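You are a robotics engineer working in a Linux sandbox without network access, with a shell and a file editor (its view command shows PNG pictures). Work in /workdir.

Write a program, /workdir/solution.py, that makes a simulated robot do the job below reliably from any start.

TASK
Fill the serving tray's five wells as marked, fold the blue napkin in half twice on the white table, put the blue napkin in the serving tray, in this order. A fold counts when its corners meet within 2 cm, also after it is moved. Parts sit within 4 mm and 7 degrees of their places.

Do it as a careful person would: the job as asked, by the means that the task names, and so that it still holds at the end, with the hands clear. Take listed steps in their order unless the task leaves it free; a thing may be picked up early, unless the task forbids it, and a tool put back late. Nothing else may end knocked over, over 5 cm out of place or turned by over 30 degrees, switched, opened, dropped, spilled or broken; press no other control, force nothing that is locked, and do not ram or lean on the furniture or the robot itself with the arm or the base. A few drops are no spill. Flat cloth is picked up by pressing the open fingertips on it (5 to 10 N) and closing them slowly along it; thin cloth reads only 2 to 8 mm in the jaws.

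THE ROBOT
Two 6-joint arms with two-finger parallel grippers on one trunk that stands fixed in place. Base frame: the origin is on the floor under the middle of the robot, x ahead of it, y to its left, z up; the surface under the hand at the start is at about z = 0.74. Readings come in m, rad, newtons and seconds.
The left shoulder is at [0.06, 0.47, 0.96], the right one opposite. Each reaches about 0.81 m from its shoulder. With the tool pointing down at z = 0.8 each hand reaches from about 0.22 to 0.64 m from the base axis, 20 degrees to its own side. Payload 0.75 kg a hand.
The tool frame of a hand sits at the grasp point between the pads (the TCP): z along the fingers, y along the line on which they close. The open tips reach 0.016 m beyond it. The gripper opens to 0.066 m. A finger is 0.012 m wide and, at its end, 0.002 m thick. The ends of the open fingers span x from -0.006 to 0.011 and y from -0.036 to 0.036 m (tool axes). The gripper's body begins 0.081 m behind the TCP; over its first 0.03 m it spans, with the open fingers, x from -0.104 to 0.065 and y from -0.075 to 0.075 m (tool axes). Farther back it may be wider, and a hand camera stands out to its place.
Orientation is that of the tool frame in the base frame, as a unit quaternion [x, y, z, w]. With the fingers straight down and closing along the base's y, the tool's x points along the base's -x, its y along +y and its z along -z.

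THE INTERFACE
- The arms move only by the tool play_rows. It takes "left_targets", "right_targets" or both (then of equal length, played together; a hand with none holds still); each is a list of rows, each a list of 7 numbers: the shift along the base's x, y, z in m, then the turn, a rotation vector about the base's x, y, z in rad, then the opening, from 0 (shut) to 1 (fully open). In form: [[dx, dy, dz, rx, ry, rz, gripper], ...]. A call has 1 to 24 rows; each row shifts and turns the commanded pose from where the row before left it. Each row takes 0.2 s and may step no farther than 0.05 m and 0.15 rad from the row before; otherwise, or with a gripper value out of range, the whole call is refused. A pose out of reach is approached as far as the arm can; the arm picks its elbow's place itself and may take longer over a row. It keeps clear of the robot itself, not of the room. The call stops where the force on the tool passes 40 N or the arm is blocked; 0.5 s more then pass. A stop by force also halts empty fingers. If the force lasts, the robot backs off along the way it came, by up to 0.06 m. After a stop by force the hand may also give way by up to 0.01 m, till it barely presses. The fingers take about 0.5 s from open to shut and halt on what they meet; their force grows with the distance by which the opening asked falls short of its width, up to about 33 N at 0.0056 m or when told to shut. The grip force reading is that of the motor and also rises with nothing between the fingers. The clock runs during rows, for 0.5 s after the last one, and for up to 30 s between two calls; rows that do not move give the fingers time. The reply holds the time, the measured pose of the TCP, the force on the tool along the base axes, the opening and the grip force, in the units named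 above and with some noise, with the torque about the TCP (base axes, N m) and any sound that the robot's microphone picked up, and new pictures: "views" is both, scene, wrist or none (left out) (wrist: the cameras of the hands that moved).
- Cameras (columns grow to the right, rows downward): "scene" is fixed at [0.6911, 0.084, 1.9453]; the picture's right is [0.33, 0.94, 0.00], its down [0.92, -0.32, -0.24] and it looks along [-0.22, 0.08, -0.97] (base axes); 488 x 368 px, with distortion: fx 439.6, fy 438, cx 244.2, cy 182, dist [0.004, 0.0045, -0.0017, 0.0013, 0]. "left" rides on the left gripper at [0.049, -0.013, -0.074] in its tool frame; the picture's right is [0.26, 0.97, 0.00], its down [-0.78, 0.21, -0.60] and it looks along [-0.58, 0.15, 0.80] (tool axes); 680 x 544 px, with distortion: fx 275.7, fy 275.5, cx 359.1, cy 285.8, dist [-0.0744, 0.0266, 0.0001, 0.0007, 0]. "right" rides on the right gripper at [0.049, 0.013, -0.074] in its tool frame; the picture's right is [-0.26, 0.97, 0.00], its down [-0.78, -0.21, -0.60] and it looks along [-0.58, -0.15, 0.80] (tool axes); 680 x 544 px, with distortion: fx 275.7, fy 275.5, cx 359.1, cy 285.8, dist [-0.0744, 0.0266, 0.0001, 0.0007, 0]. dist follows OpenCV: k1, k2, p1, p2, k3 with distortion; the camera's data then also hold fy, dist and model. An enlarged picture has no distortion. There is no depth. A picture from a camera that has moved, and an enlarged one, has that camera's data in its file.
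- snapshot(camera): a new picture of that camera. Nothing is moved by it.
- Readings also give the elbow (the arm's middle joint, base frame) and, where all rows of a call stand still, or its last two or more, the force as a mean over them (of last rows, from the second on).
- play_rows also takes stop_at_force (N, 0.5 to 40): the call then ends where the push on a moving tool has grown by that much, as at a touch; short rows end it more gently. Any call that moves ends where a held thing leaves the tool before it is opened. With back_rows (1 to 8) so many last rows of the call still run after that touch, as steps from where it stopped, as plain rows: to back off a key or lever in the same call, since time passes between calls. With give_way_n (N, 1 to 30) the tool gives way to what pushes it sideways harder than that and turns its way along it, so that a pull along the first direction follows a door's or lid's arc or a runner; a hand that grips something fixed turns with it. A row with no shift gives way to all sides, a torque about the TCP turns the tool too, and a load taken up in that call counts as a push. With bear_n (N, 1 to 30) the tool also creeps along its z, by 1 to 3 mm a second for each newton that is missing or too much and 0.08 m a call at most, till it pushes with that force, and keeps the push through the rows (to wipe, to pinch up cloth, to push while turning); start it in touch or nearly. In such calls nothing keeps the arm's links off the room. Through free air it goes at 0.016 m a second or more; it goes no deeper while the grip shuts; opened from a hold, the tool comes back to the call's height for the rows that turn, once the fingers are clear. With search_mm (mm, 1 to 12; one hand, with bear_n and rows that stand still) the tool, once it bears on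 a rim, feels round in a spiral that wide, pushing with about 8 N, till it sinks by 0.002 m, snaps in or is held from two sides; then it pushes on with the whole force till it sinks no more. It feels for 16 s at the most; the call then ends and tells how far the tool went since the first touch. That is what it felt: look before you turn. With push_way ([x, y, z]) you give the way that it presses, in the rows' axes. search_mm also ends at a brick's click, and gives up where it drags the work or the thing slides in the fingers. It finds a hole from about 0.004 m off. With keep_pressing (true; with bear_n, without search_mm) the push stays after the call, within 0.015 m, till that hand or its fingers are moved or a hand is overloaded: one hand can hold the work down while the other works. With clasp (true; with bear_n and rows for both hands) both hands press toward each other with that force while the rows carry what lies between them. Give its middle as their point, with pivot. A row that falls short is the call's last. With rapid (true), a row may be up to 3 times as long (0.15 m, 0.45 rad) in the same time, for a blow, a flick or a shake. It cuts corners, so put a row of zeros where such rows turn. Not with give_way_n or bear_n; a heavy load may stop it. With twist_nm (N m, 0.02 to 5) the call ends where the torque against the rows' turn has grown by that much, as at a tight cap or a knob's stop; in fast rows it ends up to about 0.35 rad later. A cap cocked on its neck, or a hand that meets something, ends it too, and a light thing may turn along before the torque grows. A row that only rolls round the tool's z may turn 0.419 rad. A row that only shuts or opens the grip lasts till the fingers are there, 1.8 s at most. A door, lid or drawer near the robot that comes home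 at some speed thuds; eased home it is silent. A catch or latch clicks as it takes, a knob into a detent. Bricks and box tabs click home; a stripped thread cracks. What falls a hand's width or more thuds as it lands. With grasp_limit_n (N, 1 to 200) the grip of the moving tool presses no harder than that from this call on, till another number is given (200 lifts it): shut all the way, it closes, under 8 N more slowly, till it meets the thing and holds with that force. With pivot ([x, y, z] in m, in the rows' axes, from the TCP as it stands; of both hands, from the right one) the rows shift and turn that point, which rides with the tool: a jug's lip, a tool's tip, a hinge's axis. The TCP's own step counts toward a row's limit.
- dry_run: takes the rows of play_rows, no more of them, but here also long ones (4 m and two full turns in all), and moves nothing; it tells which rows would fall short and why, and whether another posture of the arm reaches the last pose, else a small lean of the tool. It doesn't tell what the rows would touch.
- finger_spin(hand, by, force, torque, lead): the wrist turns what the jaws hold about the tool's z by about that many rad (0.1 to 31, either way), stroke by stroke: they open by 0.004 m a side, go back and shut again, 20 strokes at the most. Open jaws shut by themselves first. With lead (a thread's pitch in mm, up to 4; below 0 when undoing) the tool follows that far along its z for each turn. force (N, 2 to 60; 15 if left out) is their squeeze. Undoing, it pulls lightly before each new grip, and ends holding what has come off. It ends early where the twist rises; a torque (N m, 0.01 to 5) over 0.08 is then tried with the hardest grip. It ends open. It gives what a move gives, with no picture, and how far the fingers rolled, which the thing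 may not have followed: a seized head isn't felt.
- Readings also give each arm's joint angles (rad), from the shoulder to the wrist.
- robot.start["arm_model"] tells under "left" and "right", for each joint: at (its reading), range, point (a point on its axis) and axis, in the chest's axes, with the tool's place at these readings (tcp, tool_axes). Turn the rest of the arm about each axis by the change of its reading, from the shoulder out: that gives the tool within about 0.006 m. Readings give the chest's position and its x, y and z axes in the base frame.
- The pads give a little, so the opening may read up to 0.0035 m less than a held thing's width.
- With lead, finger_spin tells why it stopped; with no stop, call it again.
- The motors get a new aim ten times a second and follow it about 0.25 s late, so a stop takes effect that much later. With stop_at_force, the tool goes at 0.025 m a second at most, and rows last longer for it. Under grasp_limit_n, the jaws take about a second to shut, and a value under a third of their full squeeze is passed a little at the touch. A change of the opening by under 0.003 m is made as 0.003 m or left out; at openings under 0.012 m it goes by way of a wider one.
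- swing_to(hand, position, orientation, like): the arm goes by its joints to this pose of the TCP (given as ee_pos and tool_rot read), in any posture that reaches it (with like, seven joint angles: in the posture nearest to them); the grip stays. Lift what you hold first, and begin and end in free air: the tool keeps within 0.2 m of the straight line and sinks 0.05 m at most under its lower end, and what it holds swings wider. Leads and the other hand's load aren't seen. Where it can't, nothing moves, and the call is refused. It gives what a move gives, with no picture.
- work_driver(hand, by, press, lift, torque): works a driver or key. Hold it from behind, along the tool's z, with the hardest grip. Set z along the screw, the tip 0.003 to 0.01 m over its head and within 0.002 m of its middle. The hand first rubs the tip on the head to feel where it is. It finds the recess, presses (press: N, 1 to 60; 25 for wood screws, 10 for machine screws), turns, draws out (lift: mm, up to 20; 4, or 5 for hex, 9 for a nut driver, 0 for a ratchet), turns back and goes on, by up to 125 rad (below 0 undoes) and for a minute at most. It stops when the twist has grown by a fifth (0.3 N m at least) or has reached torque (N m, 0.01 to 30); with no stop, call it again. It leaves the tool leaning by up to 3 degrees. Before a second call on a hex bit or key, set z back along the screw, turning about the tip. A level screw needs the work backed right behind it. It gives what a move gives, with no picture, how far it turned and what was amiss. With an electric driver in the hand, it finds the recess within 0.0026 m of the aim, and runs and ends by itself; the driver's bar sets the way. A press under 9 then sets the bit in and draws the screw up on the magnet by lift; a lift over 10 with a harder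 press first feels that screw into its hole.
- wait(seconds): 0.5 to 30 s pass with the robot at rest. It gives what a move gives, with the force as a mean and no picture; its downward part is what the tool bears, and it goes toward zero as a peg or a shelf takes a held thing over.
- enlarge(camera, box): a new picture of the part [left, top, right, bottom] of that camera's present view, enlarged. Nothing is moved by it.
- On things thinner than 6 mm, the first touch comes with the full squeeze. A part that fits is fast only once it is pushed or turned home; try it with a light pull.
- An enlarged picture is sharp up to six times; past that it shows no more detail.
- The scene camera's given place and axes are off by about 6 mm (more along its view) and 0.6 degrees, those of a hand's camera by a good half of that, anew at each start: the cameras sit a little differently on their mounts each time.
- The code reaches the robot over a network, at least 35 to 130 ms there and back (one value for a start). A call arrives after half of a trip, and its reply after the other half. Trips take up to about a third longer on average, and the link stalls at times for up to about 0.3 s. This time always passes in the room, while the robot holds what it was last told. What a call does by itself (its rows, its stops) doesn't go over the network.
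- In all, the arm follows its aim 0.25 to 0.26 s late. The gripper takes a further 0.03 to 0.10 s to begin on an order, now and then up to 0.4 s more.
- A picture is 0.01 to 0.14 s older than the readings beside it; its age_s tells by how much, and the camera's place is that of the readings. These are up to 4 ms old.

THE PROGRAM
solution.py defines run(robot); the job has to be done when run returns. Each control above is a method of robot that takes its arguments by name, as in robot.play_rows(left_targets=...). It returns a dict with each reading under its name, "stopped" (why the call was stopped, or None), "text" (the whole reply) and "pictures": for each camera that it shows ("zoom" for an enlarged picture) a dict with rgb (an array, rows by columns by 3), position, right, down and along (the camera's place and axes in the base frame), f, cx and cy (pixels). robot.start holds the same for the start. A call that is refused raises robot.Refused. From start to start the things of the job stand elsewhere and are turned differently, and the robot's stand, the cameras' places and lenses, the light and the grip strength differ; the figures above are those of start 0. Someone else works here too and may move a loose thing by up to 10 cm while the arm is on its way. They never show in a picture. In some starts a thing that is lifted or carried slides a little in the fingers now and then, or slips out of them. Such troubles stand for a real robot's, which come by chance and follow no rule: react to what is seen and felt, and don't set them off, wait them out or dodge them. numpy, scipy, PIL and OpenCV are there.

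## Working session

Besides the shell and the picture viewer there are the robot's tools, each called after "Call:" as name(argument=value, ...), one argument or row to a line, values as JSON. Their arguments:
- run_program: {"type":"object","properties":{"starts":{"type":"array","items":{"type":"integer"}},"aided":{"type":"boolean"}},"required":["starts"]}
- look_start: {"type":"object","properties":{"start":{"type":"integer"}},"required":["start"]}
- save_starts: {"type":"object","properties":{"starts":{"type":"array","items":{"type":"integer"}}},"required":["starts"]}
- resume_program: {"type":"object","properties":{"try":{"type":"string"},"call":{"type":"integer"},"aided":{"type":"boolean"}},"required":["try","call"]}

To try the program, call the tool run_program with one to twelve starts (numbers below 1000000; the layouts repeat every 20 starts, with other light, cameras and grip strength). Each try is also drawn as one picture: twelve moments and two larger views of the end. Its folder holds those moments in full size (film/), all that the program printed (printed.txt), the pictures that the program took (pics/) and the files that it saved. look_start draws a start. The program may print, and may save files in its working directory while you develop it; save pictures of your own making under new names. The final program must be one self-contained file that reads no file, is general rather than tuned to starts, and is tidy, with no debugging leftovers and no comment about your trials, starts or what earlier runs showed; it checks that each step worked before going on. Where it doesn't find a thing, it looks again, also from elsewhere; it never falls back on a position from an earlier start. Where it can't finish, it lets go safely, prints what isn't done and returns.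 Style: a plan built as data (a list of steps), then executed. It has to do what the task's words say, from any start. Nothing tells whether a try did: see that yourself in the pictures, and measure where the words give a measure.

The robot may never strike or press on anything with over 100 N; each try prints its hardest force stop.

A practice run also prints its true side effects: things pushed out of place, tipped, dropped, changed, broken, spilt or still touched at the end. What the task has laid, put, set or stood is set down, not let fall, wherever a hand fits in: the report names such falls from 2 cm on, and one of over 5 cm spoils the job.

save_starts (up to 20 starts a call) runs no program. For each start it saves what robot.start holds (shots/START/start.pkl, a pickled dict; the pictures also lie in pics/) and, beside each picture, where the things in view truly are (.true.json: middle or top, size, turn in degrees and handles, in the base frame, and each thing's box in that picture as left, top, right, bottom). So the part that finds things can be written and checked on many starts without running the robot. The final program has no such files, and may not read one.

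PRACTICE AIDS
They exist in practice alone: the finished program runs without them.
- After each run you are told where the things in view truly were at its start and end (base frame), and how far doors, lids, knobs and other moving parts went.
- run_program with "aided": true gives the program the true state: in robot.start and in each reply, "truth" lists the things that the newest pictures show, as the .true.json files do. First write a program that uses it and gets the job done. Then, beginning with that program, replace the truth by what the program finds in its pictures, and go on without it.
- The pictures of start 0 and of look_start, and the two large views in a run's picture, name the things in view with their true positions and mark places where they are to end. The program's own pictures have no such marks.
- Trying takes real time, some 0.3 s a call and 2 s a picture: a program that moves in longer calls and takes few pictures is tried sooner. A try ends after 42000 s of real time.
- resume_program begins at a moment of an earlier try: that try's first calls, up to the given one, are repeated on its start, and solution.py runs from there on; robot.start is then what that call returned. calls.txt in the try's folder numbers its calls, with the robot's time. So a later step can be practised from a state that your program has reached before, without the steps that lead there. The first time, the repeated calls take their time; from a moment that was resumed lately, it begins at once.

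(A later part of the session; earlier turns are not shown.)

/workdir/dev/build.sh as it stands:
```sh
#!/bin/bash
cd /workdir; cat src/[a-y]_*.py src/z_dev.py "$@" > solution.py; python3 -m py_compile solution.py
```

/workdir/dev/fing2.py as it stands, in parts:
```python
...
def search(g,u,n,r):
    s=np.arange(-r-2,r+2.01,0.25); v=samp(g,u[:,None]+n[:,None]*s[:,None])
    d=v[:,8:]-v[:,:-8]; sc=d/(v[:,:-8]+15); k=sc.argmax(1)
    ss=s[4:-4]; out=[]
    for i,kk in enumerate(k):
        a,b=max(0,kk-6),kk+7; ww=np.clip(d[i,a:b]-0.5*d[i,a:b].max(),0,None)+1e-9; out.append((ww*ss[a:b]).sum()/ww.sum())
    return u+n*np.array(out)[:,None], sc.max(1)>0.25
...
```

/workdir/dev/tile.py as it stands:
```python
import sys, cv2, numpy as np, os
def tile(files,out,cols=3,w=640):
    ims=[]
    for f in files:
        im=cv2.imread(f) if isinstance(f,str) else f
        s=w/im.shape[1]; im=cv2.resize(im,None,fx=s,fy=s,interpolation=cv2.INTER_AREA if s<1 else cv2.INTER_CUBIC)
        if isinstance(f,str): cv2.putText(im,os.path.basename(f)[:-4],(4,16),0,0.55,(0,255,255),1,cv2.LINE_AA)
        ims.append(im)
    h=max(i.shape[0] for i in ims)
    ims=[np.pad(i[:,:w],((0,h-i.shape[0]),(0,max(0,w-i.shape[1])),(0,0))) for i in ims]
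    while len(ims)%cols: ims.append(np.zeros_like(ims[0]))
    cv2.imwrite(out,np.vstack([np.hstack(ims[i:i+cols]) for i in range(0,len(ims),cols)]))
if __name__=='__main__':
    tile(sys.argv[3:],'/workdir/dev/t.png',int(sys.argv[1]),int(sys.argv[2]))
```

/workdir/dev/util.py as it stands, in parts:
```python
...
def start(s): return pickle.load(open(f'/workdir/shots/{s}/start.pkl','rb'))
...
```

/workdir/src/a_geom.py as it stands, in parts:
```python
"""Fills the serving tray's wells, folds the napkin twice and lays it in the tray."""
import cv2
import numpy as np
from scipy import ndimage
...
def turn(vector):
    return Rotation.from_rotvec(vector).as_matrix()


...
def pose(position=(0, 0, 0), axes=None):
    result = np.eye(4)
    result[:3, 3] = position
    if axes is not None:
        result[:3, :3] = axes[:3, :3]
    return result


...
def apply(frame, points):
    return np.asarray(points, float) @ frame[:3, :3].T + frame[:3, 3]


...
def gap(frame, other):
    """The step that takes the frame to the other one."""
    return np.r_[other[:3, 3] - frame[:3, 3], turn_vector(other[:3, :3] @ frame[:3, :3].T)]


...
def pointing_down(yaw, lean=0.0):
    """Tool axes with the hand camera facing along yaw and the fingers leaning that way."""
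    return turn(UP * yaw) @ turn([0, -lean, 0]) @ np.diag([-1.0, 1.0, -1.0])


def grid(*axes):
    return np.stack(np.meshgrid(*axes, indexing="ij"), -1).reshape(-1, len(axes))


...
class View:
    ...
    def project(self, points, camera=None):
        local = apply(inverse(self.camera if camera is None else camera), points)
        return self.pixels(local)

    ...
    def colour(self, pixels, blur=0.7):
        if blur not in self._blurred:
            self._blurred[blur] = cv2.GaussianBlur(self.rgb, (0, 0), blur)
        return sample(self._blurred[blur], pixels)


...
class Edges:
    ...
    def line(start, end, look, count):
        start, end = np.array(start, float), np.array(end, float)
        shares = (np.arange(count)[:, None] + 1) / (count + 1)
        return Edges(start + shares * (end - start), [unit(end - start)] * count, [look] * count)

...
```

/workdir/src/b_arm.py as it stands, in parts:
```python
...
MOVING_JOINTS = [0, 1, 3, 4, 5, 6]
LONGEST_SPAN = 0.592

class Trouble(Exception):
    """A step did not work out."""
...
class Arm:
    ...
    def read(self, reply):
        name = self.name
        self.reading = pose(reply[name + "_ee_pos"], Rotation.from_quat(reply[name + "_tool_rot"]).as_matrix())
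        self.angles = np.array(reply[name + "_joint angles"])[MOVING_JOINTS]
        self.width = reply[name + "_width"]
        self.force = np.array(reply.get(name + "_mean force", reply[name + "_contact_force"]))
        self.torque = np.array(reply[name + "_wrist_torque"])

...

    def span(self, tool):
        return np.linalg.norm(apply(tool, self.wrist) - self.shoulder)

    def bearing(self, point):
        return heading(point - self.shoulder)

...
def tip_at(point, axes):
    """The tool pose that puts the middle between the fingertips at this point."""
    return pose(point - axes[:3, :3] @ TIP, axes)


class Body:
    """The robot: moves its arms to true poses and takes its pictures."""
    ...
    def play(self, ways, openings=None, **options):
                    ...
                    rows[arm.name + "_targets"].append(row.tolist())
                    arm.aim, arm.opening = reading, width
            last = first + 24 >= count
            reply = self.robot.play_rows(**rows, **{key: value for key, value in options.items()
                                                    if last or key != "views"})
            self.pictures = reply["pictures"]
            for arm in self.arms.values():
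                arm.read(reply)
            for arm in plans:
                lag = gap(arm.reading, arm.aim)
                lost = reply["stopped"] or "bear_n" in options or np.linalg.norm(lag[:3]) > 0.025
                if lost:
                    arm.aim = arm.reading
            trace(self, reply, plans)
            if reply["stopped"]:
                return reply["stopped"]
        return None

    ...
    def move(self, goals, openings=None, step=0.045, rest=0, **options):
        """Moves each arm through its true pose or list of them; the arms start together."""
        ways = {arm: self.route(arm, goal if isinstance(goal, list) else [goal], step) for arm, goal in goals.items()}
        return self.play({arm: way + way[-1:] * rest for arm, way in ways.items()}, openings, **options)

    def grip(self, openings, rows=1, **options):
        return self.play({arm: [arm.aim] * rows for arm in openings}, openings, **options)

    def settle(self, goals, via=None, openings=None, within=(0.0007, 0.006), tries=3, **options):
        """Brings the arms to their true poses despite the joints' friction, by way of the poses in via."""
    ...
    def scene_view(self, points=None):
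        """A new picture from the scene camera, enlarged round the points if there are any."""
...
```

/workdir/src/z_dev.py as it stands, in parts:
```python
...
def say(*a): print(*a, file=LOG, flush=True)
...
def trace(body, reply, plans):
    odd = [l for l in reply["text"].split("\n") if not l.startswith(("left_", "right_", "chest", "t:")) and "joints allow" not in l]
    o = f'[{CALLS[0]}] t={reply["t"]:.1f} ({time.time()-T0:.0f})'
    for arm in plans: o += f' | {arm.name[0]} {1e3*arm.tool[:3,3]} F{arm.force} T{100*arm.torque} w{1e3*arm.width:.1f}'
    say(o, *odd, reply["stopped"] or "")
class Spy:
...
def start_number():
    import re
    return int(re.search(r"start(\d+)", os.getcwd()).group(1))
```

View /workdir/start0/pics/000_scene.png

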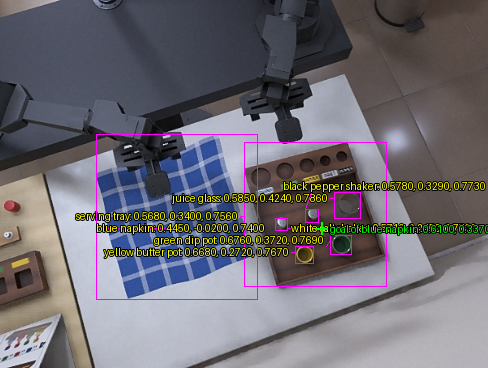

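```bash
cd /workdir && ls runs/008_start1 runs/008_start1/film runs/008_start1/pics | head -80; cat dev/pic.py dev/util.py; cat runs/008_start1/log.txt | cut -c1-260 | tail -32
```

```text
runs/008_start1:
calls.txt
film
film.png
log.txt
pics
printed.txt
solution.py

runs/008_start1/film:
00_0s.png
01_8s.png
02_14s.png
03_14s.png
04_26s.png
05_31s.png
06_36s.png
07_43s.png
08_51s.png
09_51s.png
10_64s.png
11_65s.png

runs/008_start1/pics:
000_left.json
000_left.png
000_right.json
000_right.png
000_scene.json
000_scene.png
002_zoom.json
002_zoom.png
003_left.json
003_left.png
003_right.json
003_right.png
009_left.json
009_left.png
009_right.json
009_right.png
010_left.json
010_left.png
010_right.json
010_right.png
012_left.json
012_left.png
012_right.json
012_right.png
013_left.json
013_left.png
013_right.json
013_right.png
013_scene.json
013_scene.png
015_left.json
015_left.png
015_right.json
015_right.png
015_scene.json
015_scene.png
017_left.json
017_left.png
017_right.json
017_right.png
020_zoom.json
020_zoom.png
021_left.json
021_left.png
021_right.json
021_right.png
026_left.json
026_left.png
026_right.json
026_right.png
027_left.json
027_left.png
027_right.json
027_right.png
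029_left.json
029_left.png
"""usage: pic.py COLS WIDTH run:starts:kind:indices ...   e.g. 007:3,4:zoom:-1"""
import sys, glob, os, cv2; sys.path.insert(0,'/workdir/dev')
from tile import tile
if os.path.exists('/workdir/dev/t.png'): os.remove('/workdir/dev/t.png')
ims=[]
for a in sys.argv[3:]:
    run,starts,kinds,idx=a.split(':')
    for s in starts.split(','):
      for kind in kinds.split(','):
        d=glob.glob(f'/workdir/runs/{run}_start{s}*')
        d=[x for x in d if x.endswith(f'start{s}')] or d
        fs=sorted(glob.glob(d[0]+f'/pics/*_{kind}.png'))
        for i in (range(len(fs)) if idx=='all' else map(int,idx.split(','))):
            if not -len(fs)<=i<len(fs): continue
            im=cv2.imread(fs[i]); im=cv2.LUT(im,((__import__('numpy').arange(256)/255)**0.8*255).astype('uint8')); cv2.putText(im,f's{s} {os.path.basename(fs[i])[:-4]}',(4,24),0,0.8*im.shape[1]/680,(0,255,255),2,cv2.LINE_AA); ims.append(im)
tile(ims,'/workdir/dev/t.png',int(sys.argv[1]),int(sys.argv[2]))
import json, pickle, numpy as np, cv2
np.set_printoptions(precision=4,suppress=True,linewidth=200)
def loadpic(path):
    path=path[:-4] if path.endswith('.png') else path
    p=json.load(open(path+'.json'))
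    for k in ('position','right','down','along','dist'):
        if k in p: p[k]=np.array(p[k],float)
    p['rgb']=cv2.imread(path+'.png')[:,:,::-1].copy()
    return p
def start(s): return pickle.load(open(f'/workdir/shots/{s}/start.pkl','rb'))
def truth(s):
    T={}
    for t in json.load(open(f'/workdir/shots/{s}/pics/000_scene.true.json'))['things']: T.setdefault(t['name'],t)
    return T
def proj(p,X):
    X=np.asarray(X,float); d=X-p['position']
    z=d@p['along']; x=d@p['right']/z; y=d@p['down']/z
    if 'dist' in p:
        k1,k2,p1,p2,k3=p['dist']; r=x*x+y*y; g=1+r*(k1+r*(k2+r*k3))
        x,y=x*g+2*p1*x*y+p2*(r+2*x*x), y*g+p1*(r+2*y*y)+2*p2*x*y
    return np.stack([p['f']*x+p['cx'],p.get('fy',p['f'])*y+p['cy']],-1)
def ortho(p,c,yaw,z,xr,yr,res):
    a=np.radians(yaw); u=np.arange(xr[0],xr[1],res); v=np.arange(yr[1],yr[0],-res)
    U,V=np.meshgrid(u,v)
    X=np.stack([c[0]+U*np.cos(a)-V*np.sin(a),c[1]+U*np.sin(a)+V*np.cos(a),U*0+z],-1)
    m=proj(p,X).astype(np.float32)
    return cv2.remap(p['rgb'],m[...,0],m[...,1],cv2.INTER_CUBIC)
def scatter(x,y,c=None,title='',w=320,h=300):
    im=np.full((h,w,3),255,np.uint8);x=np.array(x);y=np.array(y)
    fx=lambda v:int(30+(v-x.min())/(np.ptp(x)+1e-12)*(w-40));fy=lambda v:int(h-25-(v-y.min())/(np.ptp(y)+1e-12)*(h-50))
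    cv2.line(im,(fx(0),0),(fx(0),h),(200,200,200));cv2.line(im,(0,fy(0)),(w,fy(0)),(200,200,200))
    pal=[(255,0,0),(0,0,255),(0,160,0),(200,0,200),(0,160,200),(100,100,100),(0,0,0)]
    for i in range(len(x)): cv2.circle(im,(fx(x[i]),fy(y[i])),2,pal[int(c[i])%7] if c is not None else pal[0],-1)
    cv2.putText(im,f'{title} y[{y.min():.3g},{y.max():.3g}]',(2,12),0,0.42,(0,0,0));cv2.putText(im,f'x[{x.min():.3g},{x.max():.3g}]',(2,h-5),0,0.42,(0,0,0))
    return im
[9] t=27.7 (550) | l [500.9  63.1 772. ] F[ 3.7 -1.9 -4.7] T[-10.   0.  -8.] w2.2 | r [ 451.1 -252.9  782.4] F[ 3.7  2.6 -3.9] T[  5. -12.   4.] w2.2 
[10] t=31.1 (630) | l [548.6  79.6 931.9] F[10.2 -7.3  0.7] T[-6. -2. -7.] w2.2 | r [ 549.9 -231.6  935.3] F[-11.7  -5.9  -1.9] T[ 3. -3. -9.] w2.2 
    NAPKIN hanging [[557, 126, 749], [536, -234, 755], [549, -246, 755], [568, 114, 751]] 0.93 0.12 d03 d12 d01 d23 d02 d13 16 18 361 361 372 349
[11] t=35.0 (751) | l [339.1  84.7 783.9] F[ 5.5 -6.6 -3.9] T[ 6. 10.  2.] w2.2 | r [ 333.  -235.8  776.2] F[ 4.8  4.2 -4.5] T[-10.   6.   0.] w2.2 
[12] t=36.1 (801) | l [332.1  86.4 779. ] F[ 4.5 -4.1 -0.8] T[11.  2. -6.] w2.2 | r [ 331.2 -234.5  775.8] F[-1.2 -1.6  0.1] T[ 3. -6. -2.] w2.2 
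    NAPKIN laid [[493, 129, 741], [496, -233, 741], [501, -243, 741], [497, 121, 741]] 0.774 0.5 d03 d12 d01 d23 d02 d13 9 11 362 364 372 354
[13] t=37.4 (852) | l [331.6  87.7 778.7] F[ 1.3 -1.1  0.4] T[-8. -7. -7.] w14.2 | r [ 330.8 -234.8  775.7] F[-2.  -2.7  1.4] T[ -8.   3. -10.] w14.2 
[14] t=39.8 (900) | l [304.9  93.2 844.9] F[-1.5  1.  -4.4] T[-1. -8.  5.] w14.2 | r [ 311.5 -234.3  849.3] F[-0.2  0.8 -4.5] T[-1. -8. -5.] w14.2 
[15] t=43.3 (918) | l [ 235.   550.8 1000.8] F[-3.8 -2.8 -3.9] T[ -4. -12.   9.] w14.2 | r [ 244.1 -493.8 1000. ] F[4.2 0.  1.9] T[ -6. -10.   7.] w14.2 
    NAPKIN fold1 [[491, 127, 741], [497, -234, 741], [502, -244, 741], [496, 119, 741]] 0.755 0.54 d03 d12 d01 d23 d02 d13 9 11 361 363 371 353
    seen [[328.0, 104.0], [321.0, -255.0], [495.0, -255.0], [494.0, 107.0]] [359.1 174.  362.  166. ] 0.504
    spans 0.5874709485138855 0.6014491510331031
[17] t=47.1 (943) | l [292.7 229.2 978.9] F[-3.8  6.3 -2.8] T[-4. -5.  5.] w32.2 | r [491.4 -90.4 837.4] F[-6.1 -5.6  2. ] T[  4. -13.   9.] w30.4 right hand out of reach, approached as far as the arm can: row 12 (row 12: joint 2 at its end (1 is at the should
    bearings left 198 0.95 1.1 [ 2.1  2.7  0.7 -1.8 -4.  -2.4]
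    bearings right 194 0.97 0.9 [ 2.4 -0.  -0.8 -1.5  2.4  1.7]
[18] t=50.9 (988) | l [327.1 -72.9 766. ] F[-5.4 14.8  2.7] T[10. 10. -5.] w50.2 | r [486.7 -94.1 773.1] F[-0.1 -0.3  2.1] T[-3. 13.  5.] w50.2 
    settle left [-0.4 -1.5  3.1] [-0.6 -1.8  0.6]
    settle right [10.5 19.1 -3. ] [ 1.2 -0.2 -0.1]
[19] t=51.7 (1023) | l [323.3 -64.8 768. ] F[  8.1 -19.2  -4. ] T[  9.  -3. -14.] w50.2 | r [487.5 -90.2 777.2] F[-12.  -10.8   1.6] T[  4. -14.  -8.] w50.2 right hand out of reach, approached as far as the arm can: row 1 (row 1: joint 2 at its end (1 is at th
    settle left [ 3.5 -9.5  1.1] [-1.8 -2.5  0.4]
    settle right [ 9.8 15.2 -7.1] [ 0.8 -0.8 -0.2]
[20] t=52.5 (1038) | l [323.1 -63.6 775.5] F[-1.  -0.1 -5. ] T[-8.  6.  3.] w50.2 | r [488.4 -89.1 778. ] F[-8.8 -7.5  1.9] T[ -6.  -5. -10.] w50.2 right hand out of reach, approached as far as the arm can: row 1 (row 1: joint 2 at its end (1 is at the shoulde
    settle left [  3.7 -10.7  -6.4] [-2.5 -2.7 -0.1]
    settle right [ 8.9 14.1 -7.9] [ 0.7 -0.8 -0.3]
[21] t=55.1 (1105) | l [329.4 -68.4 764.8] F[-4.4  9.2  0. ] T[3. 6. 7.] w50.2 | r [488.3 -87.5 758.9] F[4.  3.6 3.8] T[11. 11. -5.] w50.0 
    pressed left [2.1 7.3 7.8] [ 2.  -2.5  0.6]
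    pressed right [-10.3 -13.5   0.7] [ 0.6  1.1 -0.3]
[22] t=64.0 (1388) | l [336.2 -74.  757.6] F[-6.1 10.6  8.6] T[-9. -5. -2.] w0.6 | r [487.2 -86.1 758.9] F[-8.6 -7.7  8.6] T[ 2. -2. -5.] w2.2 
    closed left [8.9 1.7 0.6] [ 0.6 -2.   0.2] WIDTH 0.6
    closed right [-11.4 -12.2   0.7] [ 0.6  1.4 -0.3] WIDTH 2.2
[23] t=65.2 (1415) | l [334.1 -64.4 768.4] F[-0.3 -0.7 -4.7] T[-6. -9.  3.] w0.0 | r [481.  -91.5 774. ] F[ 9.4  8.8 -3.8] T[ 8. -4.  6.] w2.2 
FAILED pinch 2
```

```bash
cd /workdir && python3 - <<'E'
import pickle,numpy as np
s=pickle.load(open('shots/0/start.pkl','rb'))
print(s['arm_model']['left'])
E
grep -h "out of reach" runs/008_start*/log.txt | sed 's/.*w[0-9.]* //' | sort | uniq -c | sort -rn | cut -c1-420 | head -12; python3 dev/pic.py 2 700 008:1,3:scene:-1,-2
```

```text
{'at': [0.57229, -0.03683, 0.0, 1.85075, 0.00017, 1.34931, 0.5695], 'range': [[-3.05433, 3.05433], [-1.81514, 1.22173], [0.0, 0.0], [0.03491, 3.10669], [-3.05433, 3.05433], [-1.8326, 2.19911], [-3.05433, 3.05433]], 'point': [[0.06, 0.47, -0.048], [0.06, 0.47, 0.0], [0.06, 0.47, 0.0], [0.1007, 0.4438, 0.302], [0.2639, 0.3386, 0.2539], [0.3455, 0.2861, 0.2298], [0.3436, 0.2873, 0.1251]], 'axis': [[0.0, 0.0, -1.0], [0.5415, 0.8407, 0.0], [0.0, 0.0, 0.0], [0.5415, 0.8407, 0.0], [-0.816, 0.5256, 0.2407], [0.5415, 0.8407, -0.0001], [0.0182, -0.0116, 0.9998]], 'slides': [False, False, False, False, False, False, False], 'tcp': [0.342, 0.2884, 0.0301], 'tool_axes': [[-0.9998, 0.0019, 0.0174], [0.0021, 0.9999, 0.0116], [-0.0174, 0.0116, -0.9998]]}
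      2 1: the arm would meet the other arm; short by 0.036 m and 0.035 rad) 
      2 1: joint 2 at its end (1 is at the shoulder); short by 0.014 m and 0.035 rad) 
      1 7: joint 2 at its end (1 is at the shoulder); short by 0.0 m and 0.0 rad) 
      1 4: joint 2 at its end (1 is at the shoulder); short by 0.011 m and 0.035 rad) 
      1 3: the arm is stretched; short by 0.02 m and 0.0 rad) 
      1 2: the arm is stretched; short by 0.028 m and 0.017 rad) 
      1 2: the arm is stretched; short by 0.023 m and 0.0 rad) 
      1 2: joint 2 at its end (1 is at the shoulder); short by 0.018 m and 0.035 rad) 
      1 2: joint 2 at its end (1 is at the shoulder); short by 0.012 m and 0.035 rad) 
      1 2: joint 2 at its end (1 is at the shoulder); short by 0.0 m and 0.0 rad) 
      1 1: the arm would meet the other arm; short by 0.037 m and 0.035 rad) 
      1 1: the arm is stretched; short by 0.008 m and 0.0 rad) 
```

View /workdir/dev/t.png

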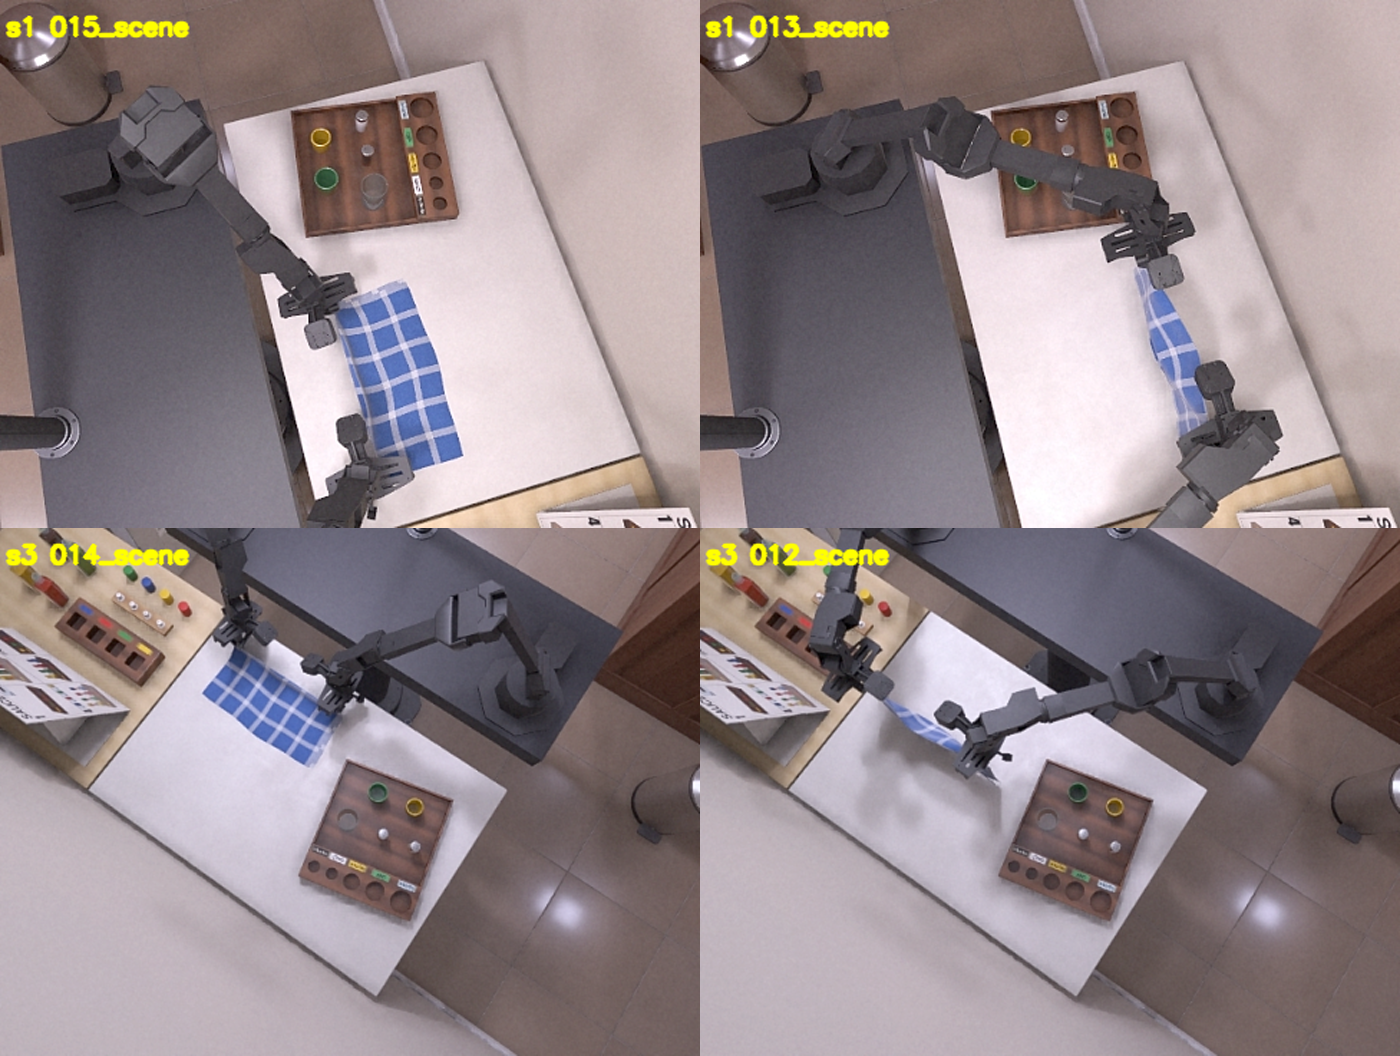

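```bash
cd /workdir && grep -h "out of reach" runs/008_start1/log.txt | head -1; grep -h "other arm" runs/008_start*/log.txt | cut -c1-330
```

```text
[17] t=47.1 (943) | l [292.7 229.2 978.9] F[-3.8  6.3 -2.8] T[-4. -5.  5.] w32.2 | r [491.4 -90.4 837.4] F[-6.1 -5.6  2. ] T[  4. -13.   9.] w30.4 right hand out of reach, approached as far as the arm can: row 12 (row 12: joint 2 at its end (1 is at the shoulder); short by 0.024 m and 0.0 rad) 
[30] t=90.4 (1988) | l [426.8 161.5 874.5] F[-7.4 22.9 14.2] T[-234.  -43. -117.] w41.8 left hand out of reach, approached as far as the arm can: row 11 (row 11: the arm would meet the other arm; short by 0.014 m and 0.0 rad) 
[31] t=91.7 (1996) | l [427.5 162.6 873.1] F[-7.8 22.7 12. ] T[-188.  -62. -106.] w46.0 left hand out of reach, approached as far as the arm can: row 1 (row 1: the arm would meet the other arm; short by 0.036 m and 0.035 rad) 
[32] t=92.5 (2000) | l [427.5 162.5 872.8] F[-8.  21.5 12.7] T[-188.  -60. -109.] w46.0 left hand out of reach, approached as far as the arm can: row 1 (row 1: the arm would meet the other arm; short by 0.036 m and 0.035 rad) 
[33] t=93.3 (2005) | l [427.6 162.5 872.6] F[-6.7 21.2 12.5] T[-181.  -59. -107.] w46.0 left hand out of reach, approached as far as the arm can: row 1 (row 1: the arm would meet the other arm; short by 0.037 m and 0.035 rad) 
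```

```bash
cd /workdir && python3 - <<'E'
import re
p='src/b_arm.py'; s=open(p).read()
s=s.replace("LONGEST_SPAN = 0.592","LONGEST_SPAN = 0.586")
s=s.replace('''    def span(self, tool):
        return np.linalg.norm(apply(tool, self.wrist) - self.shoulder)
''','''    def span(self, tool):
        """How far the arm is stretched; a wrist below the shoulder counts for more, as the shoulder nears its stop."""
        reach = apply(tool, self.wrist) - self.shoulder
        return np.linalg.norm(reach) + 0.28 * max(0.0, -reach[2])
''')
s=s.replace('''            for arm in plans:
                lag = gap(arm.reading, arm.aim)
                lost = reply["stopped"] or "bear_n" in options or np.linalg.norm(lag[:3]) > 0.025
                if lost:
                    arm.aim = arm.reading
            trace(self, reply, plans)
            if reply["stopped"]:
                return reply["stopped"]
''','''            short = re.search(r"out of reach.*?row (\\d+)", reply["text"])
            for arm, plan in plans.items():
                lag = gap(arm.reading, arm.aim)
                if short or reply["stopped"] or "bear_n" in options or np.linalg.norm(lag[:3]) > 0.025:
                    arm.aim = arm.reading
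                if short:
                    arm.opening = plan[min(first + int(short.group(1)), count) - 1][1]
            trace(self, reply, plans)
            if short:
                raise Trouble("a pose is out of the arm's reach")
            if reply["stopped"]:
                return reply["stopped"]
''')
open(p,'w').write(s)
p='src/a_geom.py'; s=open(p).read()
s=s.replace('import cv2\n','import re\n\nimport cv2\n',1)
open(p,'w').write(s)
E
cat > dev/e3a.py <<'E'
def run(robot):
    body = Body(Spy(robot)); L, R = body.left, body.right
    def dry(ways):
        rows = {}
        for a, way in ways.items():
            way = [a.aim] + way
            rows[a.name + "_targets"] = [np.r_[gap(p, q), 0.2].tolist() for p, q in zip(way, way[1:])]
        r = robot.dry_run(**rows); return " ".join(l for l in r["text"].split("\n") if not l.startswith(("left_", "right_", "chest", "t:")))[:230]
    def both(l, r, tag):
        say(tag, round(L.span(l), 3), round(R.span(r), 3), dry({L: [pose([0.3, 0.2, 0.95], l), l], R: [pose([0.36, -0.25, 0.95], r), r]}))
    for d in (0.15, 0.13, 0.11, 0.09):
        for ll, rl in ((10, 10), (15, 15), (25, 10), (25, 25), (35, 35)):
            both(tip_at(np.array([0.33, -0.04, 0.76]), pointing_down(-np.pi / 2, np.radians(ll))), tip_at(np.array([0.33 + d, -0.04, 0.76]), pointing_down(np.pi / 2, np.radians(rl))), f"motors in d{d} {ll} {rl}")
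        for ll, rl in ((15, 15), (25, 25)):
            both(tip_at(np.array([0.33, -0.04, 0.76]), pointing_down(np.pi / 2, -np.radians(ll))), tip_at(np.array([0.33 + d, -0.04, 0.76]), pointing_down(-np.pi / 2, -np.radians(rl))), f"motors out d{d} {ll} {rl}")
        both(tip_at(np.array([0.31, -0.05, 0.76]), pointing_down(-np.pi / 2, np.radians(25))), tip_at(np.array([0.31 + d, -0.05, 0.76]), pointing_down(0, 0)), f"far along d{d}")
        for a in (0, 10, 20, 30):
            l = tip_at(np.array([0.36, d / 2, 0.76]), turn([-np.radians(a), 0, 0]) @ pointing_down(0)); r = tip_at(np.array([0.36, -d / 2, 0.76]), turn([np.radians(a), 0, 0]) @ pointing_down(0))
            both(l, r, f"side by side d{d} {a}")
E
dev/build.sh dev/e3a.py
```

```text
(no output)
```

Call:
run_program(
  starts=[0],
)

```text
start 0: the program ran to its end; ended at 4 s after 48 calls; force stops 0; side effects: none; picture: runs/009_start0/film.png
truly, at the start (base frame, m): serving tray middle [0.568, 0.34, 0.756], turned 86.0 degrees; juice glass middle [0.585, 0.424, 0.786], turned 86.0 degrees; green dip pot middle [0.676, 0.372, 0.769], turned 86.0 degrees; yellow butter pot middle [0.668, 0.272, 0.767], turned 86.0 degrees; white salt shaker middle [0.571, 0.245, 0.773], turned 86.0 degrees; black pepper shaker middle [0.578, 0.329, 0.773], turned 86.0 degrees; blue napkin middle [0.445, -0.02, 0.74], its own corners [[0.261, 0.169, 0.741], [0.259, -0.194, 0.741], [0.62, -0.203, 0.741], [0.622, 0.161, 0.741]], 100% lying open; white table top [0.52, 0.13, 0.74], turned -90.0 degrees; serving tray top [0.61, 0.337, 0.746], turned 86.0 degrees
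truly, at the end (base frame, m): serving tray middle [0.568, 0.34, 0.756], turned 86.0 degrees; juice glass middle [0.585, 0.424, 0.786], turned 86.0 degrees; green dip pot middle [0.676, 0.372, 0.769], turned 86.0 degrees; yellow butter pot middle [0.668, 0.272, 0.767], turned 86.0 degrees; white salt shaker middle [0.571, 0.245, 0.773], turned 86.0 degrees; black pepper shaker middle [0.578, 0.329, 0.773], turned 86.0 degrees; blue napkin middle [0.445, -0.02, 0.74], its own corners [[0.261, 0.169, 0.741], [0.259, -0.194, 0.741], [0.62, -0.203, 0.741], [0.622, 0.161, 0.741]], 100% lying open; white table top [0.52, 0.13, 0.74], turned -90.0 degrees; serving tray top [0.61, 0.337, 0.746], turned 86.0 degrees
```

```bash
cd /workdir && cut -c1-210 runs/009_start0/log.txt
```

```text
motors in d0.15 10 10 0.547 0.578 every row is in reach
motors in d0.15 15 15 0.531 0.565 every row is in reach
motors in d0.15 25 10 0.502 0.578 every row is in reach
motors in d0.15 25 25 0.502 0.543 every row is in reach
motors in d0.15 35 35 0.48 0.528 every row is in reach
motors out d0.15 15 15 0.525 0.56 every row is in reach
motors out d0.15 25 25 0.497 0.539 every row is in reach
far along d0.15 0.5 0.583 every row is in reach
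side by side d0.15 0 0.498 0.499 every row is in reach
side by side d0.15 10 0.469 0.469 every row is in reach
side by side d0.15 20 0.442 0.442 every row is in reach
side by side d0.15 30 0.422 0.422 every row is in reach
motors in d0.13 10 10 0.547 0.563 every row is in reach
motors in d0.13 15 15 0.531 0.55 every row is in reach
motors in d0.13 25 10 0.502 0.563 every row is in reach
motors in d0.13 25 25 0.502 0.527 every row is in reach
motors in d0.13 35 35 0.48 0.512 every row is in reach
motors out d0.13 15 15 0.525 0.546 every row is in reach
motors out d0.13 25 25 0.497 0.524 every row is in reach
far along d0.13 0.5 0.569 every row is in reach
side by side d0.13 0 0.506 0.507 every row is in reach
side by side d0.13 10 0.477 0.477 every row is in reach
side by side d0.13 20 0.449 0.449 every row is in reach
side by side d0.13 30 0.429 0.429 every row is in reach
motors in d0.11 10 10 0.547 0.549 every row is in reach
motors in d0.11 15 15 0.531 0.536 every row is in reach
motors in d0.11 25 10 0.502 0.549 every row is in reach
motors in d0.11 25 25 0.502 0.512 every row is in reach
motors in d0.11 35 35 0.48 0.496 every row is in reach
motors out d0.11 15 15 0.525 0.531 every row is in reach
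motors out d0.11 25 25 0.497 0.509 every row is in reach
far along d0.11 0.5 0.556 every row is in reach
side by side d0.11 0 0.514 0.515 every row is in reach
side by side d0.11 10 0.485 0.485 every row is in reach
side by side d0.11 20 0.457 0.457 every row is in reach
side by side d0.11 30 0.436 0.436 every row is in reach
motors in d0.09 10 10 0.547 0.536 every row is in reach
motors in d0.09 15 15 0.531 0.522 every row is in reach
motors in d0.09 25 10 0.502 0.536 every row is in reach
motors in d0.09 25 25 0.502 0.498 every row is in reach
motors in d0.09 35 35 0.48 0.481 every row is in reach
motors out d0.09 15 15 0.525 0.517 every row is in reach
motors out d0.09 25 25 0.497 0.494 every row is in reach
far along d0.09 0.5 0.543 every row is in reach
side by side d0.09 0 0.522 0.523 every row is in reach
side by side d0.09 10 0.492 0.493 every row is in reach
side by side d0.09 20 0.464 0.464 every row is in reach
side by side d0.09 30 0.443 0.443 every row is in reach
```

```bash
cd /workdir && cat > dev/e3b.py <<'E'
def run(robot):
    body = Body(Spy(robot)); L, R = body.left, body.right
    cam = body.overview.camera[:3, 3]
    body.move({R: pose([0.24, -0.5, 1.0], pointing_down(0))})
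    for k, (roll, opening) in enumerate(((0, 0.066), (np.pi / 2, 0.066), (np.pi, 0.0), (0, 0.0))):
        axes = pointing_down(-0.6, np.pi / 2) @ turn([0, 0, roll])
        t = pose([0.58, 0.10, 1.0], axes)
        body.move({L: t}, {L: opening}); body.settle({L: t}, tries=1)
        v = body.scene_view(apply(L.tool, grid([-0.13, 0.13], [-0.13, 0.13], [-0.26, 0.04])))
        a, b = np.arange(-0.13, 0.13, 0.0004), np.arange(-0.26, 0.04, 0.0004)
        pts = grid(b, a)
        loc = np.c_[0 * pts[:, 0], pts[:, 1], pts[:, 0]] if k != 1 else np.c_[pts[:, 1], 0 * pts[:, 0], pts[:, 0]]
        im = v.colour(v.project(apply(L.tool, loc)), 0.3).reshape(len(b), len(a), 3)
        im = np.ascontiguousarray((255 * (im / 255) ** 0.55).astype(np.uint8)[..., ::-1])
        for x in np.arange(-0.12, 0.121, 0.02):
            c = int((x + 0.13) / 0.0004); cv2.line(im, (c, 0), (c, 750), (0, 200, 255) if abs(x) > 1e-6 else (0, 0, 255), 1); cv2.putText(im, f"{x*1e3:.0f}", (c - 14, 14), 0, 0.45, (0, 0, 255))
        for z in np.arange(-0.24, 0.03, 0.02):
            c = int((z + 0.26) / 0.0004); cv2.line(im, (0, c), (650, c), (0, 200, 255), 1); cv2.putText(im, f"{z*1e3:.0f}", (0, c), 0, 0.45, (0, 0, 255))
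        cv2.imwrite(f"shape{k}.png", im)
E
dev/build.sh dev/e3b.py
```

```text
(no output)
```

Call:
run_program(
  starts=[19],
  aided=true,
)

```text
start 19: the program crashed; ended at 6 s after 2 calls; force stops 0; side effects: none; picture: runs/010_start19/film.png
truly, at the start (base frame, m): serving tray middle [0.567, 0.369, 0.756], turned 71.0 degrees; juice glass middle [0.604, 0.446, 0.786], turned 71.0 degrees; green dip pot middle [0.679, 0.372, 0.769], turned 71.0 degrees; yellow butter pot middle [0.646, 0.278, 0.767], turned 71.0 degrees; white salt shaker middle [0.545, 0.276, 0.773], turned 71.0 degrees; black pepper shaker middle [0.573, 0.356, 0.773], turned 71.0 degrees; blue napkin middle [0.527, -0.059, 0.74], its own corners [[0.355, 0.141, 0.741], [0.331, -0.221, 0.741], [0.69, -0.252, 0.741], [0.714, 0.11, 0.741]], 100% lying open; white table top [0.57, 0.13, 0.74], turned -90.0 degrees; serving tray top [0.606, 0.356, 0.746], turned 71.0 degrees
truly, at the end (base frame, m): serving tray middle [0.567, 0.369, 0.756], turned 71.0 degrees; juice glass middle [0.604, 0.446, 0.786], turned 71.0 degrees; green dip pot middle [0.679, 0.372, 0.769], turned 71.0 degrees; yellow butter pot middle [0.646, 0.278, 0.767], turned 71.0 degrees; white salt shaker middle [0.545, 0.276, 0.773], turned 71.0 degrees; black pepper shaker middle [0.573, 0.356, 0.773], turned 71.0 degrees; blue napkin middle [0.527, -0.059, 0.74], its own corners [[0.355, 0.141, 0.741], [0.331, -0.221, 0.741], [0.69, -0.252, 0.741], [0.714, 0.11, 0.741]], 100% lying open; white table top [0.57, 0.13, 0.74], turned -90.0 degrees; serving tray top [0.606, 0.356, 0.746], turned 71.0 degrees; yellow screw cap middle [0.33, -0.493, 0.757], turned 0.0 degrees;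 red screw cap middle [0.33, -0.428, 0.757], turned 0.0 degrees; blue screw cap middle [0.33, -0.558, 0.757], turned 0.0 degrees; white dripper middle [0.405, -0.501, 0.76], turned 0.0 degrees; green screw cap middle [0.33, -0.623, 0.757], turned 0.0 degrees; white dripper middle [0.405, -0.453, 0.76], turned 0.0 degrees; white dripper middle [0.405, -0.549, 0.76], turned 0.0 degrees
Traceback (most recent call last):
  File "solution.py", line 694, in run
    body.move({L: t}, {L: opening}); body.settle({L: t}, tries=1)
    ~~~~~~~~~^^^^^^^^^^^^^^^^^^^^^^
  File "solution.py", line 522, in move
    return self.play({arm: way + way[-1:] * rest for arm, way in ways.items()}, openings, **options)
           ~~~~~~~~~^^^^^^^^^^^^^^^^^^^^^^^^^^^^^^^^^^^^^^^^^^^^^^^^^^^^^^^^^^^^^^^^^^^^^^^^^^^^^^^^
  File "solution.py", line 508, in play
    raise Trouble("a pose is out of the arm's reach")
<run_path>.Trouble: a pose is out of the arm's reach
```

```bash
cd /workdir && cut -c1-400 runs/010_start19/log.txt
```

```text
[1] t=3.3 (16) | r [ 241.1 -498.1 1012.1] F[ 4.9 -0.3  2.7] T[-6. -8. -8.] w65.9 
[2] t=5.8 (27) | l [ 527.9  204.7 1006. ] F[ 1.3 -0.7  1.8] T[9. 3. 8.] w65.9 left hand out of reach, approached as far as the arm can: row 8 (row 8: the arm can't take that pose from this posture; short by 0.005 m and 0.017 rad) 
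```

```bash
cd /workdir && python3 - <<'E'
p='dev/e3b.py'; s=open(p).read()
s=s.replace("    for k, (roll","    robot.swing_to(hand='left', position=[0.58, 0.10, 1.0], orientation=Rotation.from_matrix(pointing_down(-0.62, np.pi / 2)).as_quat().tolist(), like=[0.62, 0.2, 0, 1.9, 0, -0.6, 0]); body.grip({L: 0.066}); L.aim = L.reading\n    for k, (roll")
s=s.replace("pointing_down(-0.6,","pointing_down(-0.62,").replace("; body.settle({L: t}, tries=1)","").replace("(np.pi, 0.0), ","")
open(p,'w').write(s)
E
dev/build.sh dev/e3b.py
```

```text
(no output)
```

Call:
run_program(
  starts=[19],
  aided=true,
)

```text
start 19: the program ran to its end; ended at 14 s after 9 calls; force stops 0; side effects: none; picture: runs/011_start19/film.png
truly, at the start (base frame, m): serving tray middle [0.567, 0.369, 0.756], turned 71.0 degrees; juice glass middle [0.604, 0.446, 0.786], turned 71.0 degrees; green dip pot middle [0.679, 0.372, 0.769], turned 71.0 degrees; yellow butter pot middle [0.646, 0.278, 0.767], turned 71.0 degrees; white salt shaker middle [0.545, 0.276, 0.773], turned 71.0 degrees; black pepper shaker middle [0.573, 0.356, 0.773], turned 71.0 degrees; blue napkin middle [0.527, -0.059, 0.74], its own corners [[0.355, 0.141, 0.741], [0.331, -0.221, 0.741], [0.69, -0.252, 0.741], [0.714, 0.11, 0.741]], 100% lying open; white table top [0.57, 0.13, 0.74], turned -90.0 degrees; serving tray top [0.606, 0.356, 0.746], turned 71.0 degrees
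truly, at the end (base frame, m): serving tray middle [0.567, 0.369, 0.756], turned 71.0 degrees; juice glass middle [0.604, 0.446, 0.786], turned 71.0 degrees; green dip pot middle [0.679, 0.372, 0.769], turned 71.0 degrees; yellow butter pot middle [0.646, 0.278, 0.767], turned 71.0 degrees; white salt shaker middle [0.545, 0.276, 0.773], turned 71.0 degrees; black pepper shaker middle [0.573, 0.356, 0.773], turned 71.0 degrees; blue napkin middle [0.527, -0.059, 0.74], its own corners [[0.355, 0.141, 0.741], [0.331, -0.221, 0.741], [0.69, -0.252, 0.741], [0.714, 0.11, 0.741]], 100% lying open; white table top [0.57, 0.13, 0.74], turned -90.0 degrees; serving tray top [0.606, 0.356, 0.746], turned 71.0 degrees; yellow screw cap middle [0.33, -0.493, 0.757], turned 0.0 degrees; red screw cap middle [0.33, -0.428, 0.757], turned 0.0 degrees; blue screw cap middle [0.33, -0.558, 0.757], turned 0.0 degrees; green screw cap middle [0.33, -0.623, 0.757], turned 0.0 degrees; white dripper middle [0.405, -0.501, 0.76], turned 0.0 degrees; white dripper middle [0.405, -0.453, 0.76], turned 0.0 degrees; white dripper middle [0.405, -0.549, 0.76], turned 0.0 degrees
```

```bash
cd /workdir && cut -c1-300 runs/011_start19/log.txt; python3 -c "
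import cv2,glob,numpy as np
cv2.imwrite('dev/t.png',np.hstack([cv2.imread(f) for f in sorted(glob.glob('runs/011_start19/shape*.png'))]))"
```

```text
[1] t=3.2 (13) | r [ 241.3 -498.3 1012.1] F[ 4.9 -0.4  2.5] T[-6. -8. -8.] w65.9 
[2] t=7.1 (29) | l [581.7 102.4 991.9] F[ 1.9 -0.9  3.3] T[ 0. 18.  4.] w65.9 
[3] t=7.9 (33) | l [580.4 100.9 994. ] F[ 2.4 -0.7  1.3] T[ 3. 16. -2.] w65.9 
[5] t=11.2 (52) | l [577.8  97.2 987.2] F[ 3.7 -2.1 -3.1] T[-8.  5.  3.] w65.9 
[7] t=14.4 (70) | l [579.7 100.1 993.3] F[ 2.4 -1.1  0.4] T[20.  2. -6.] w0.0 
```

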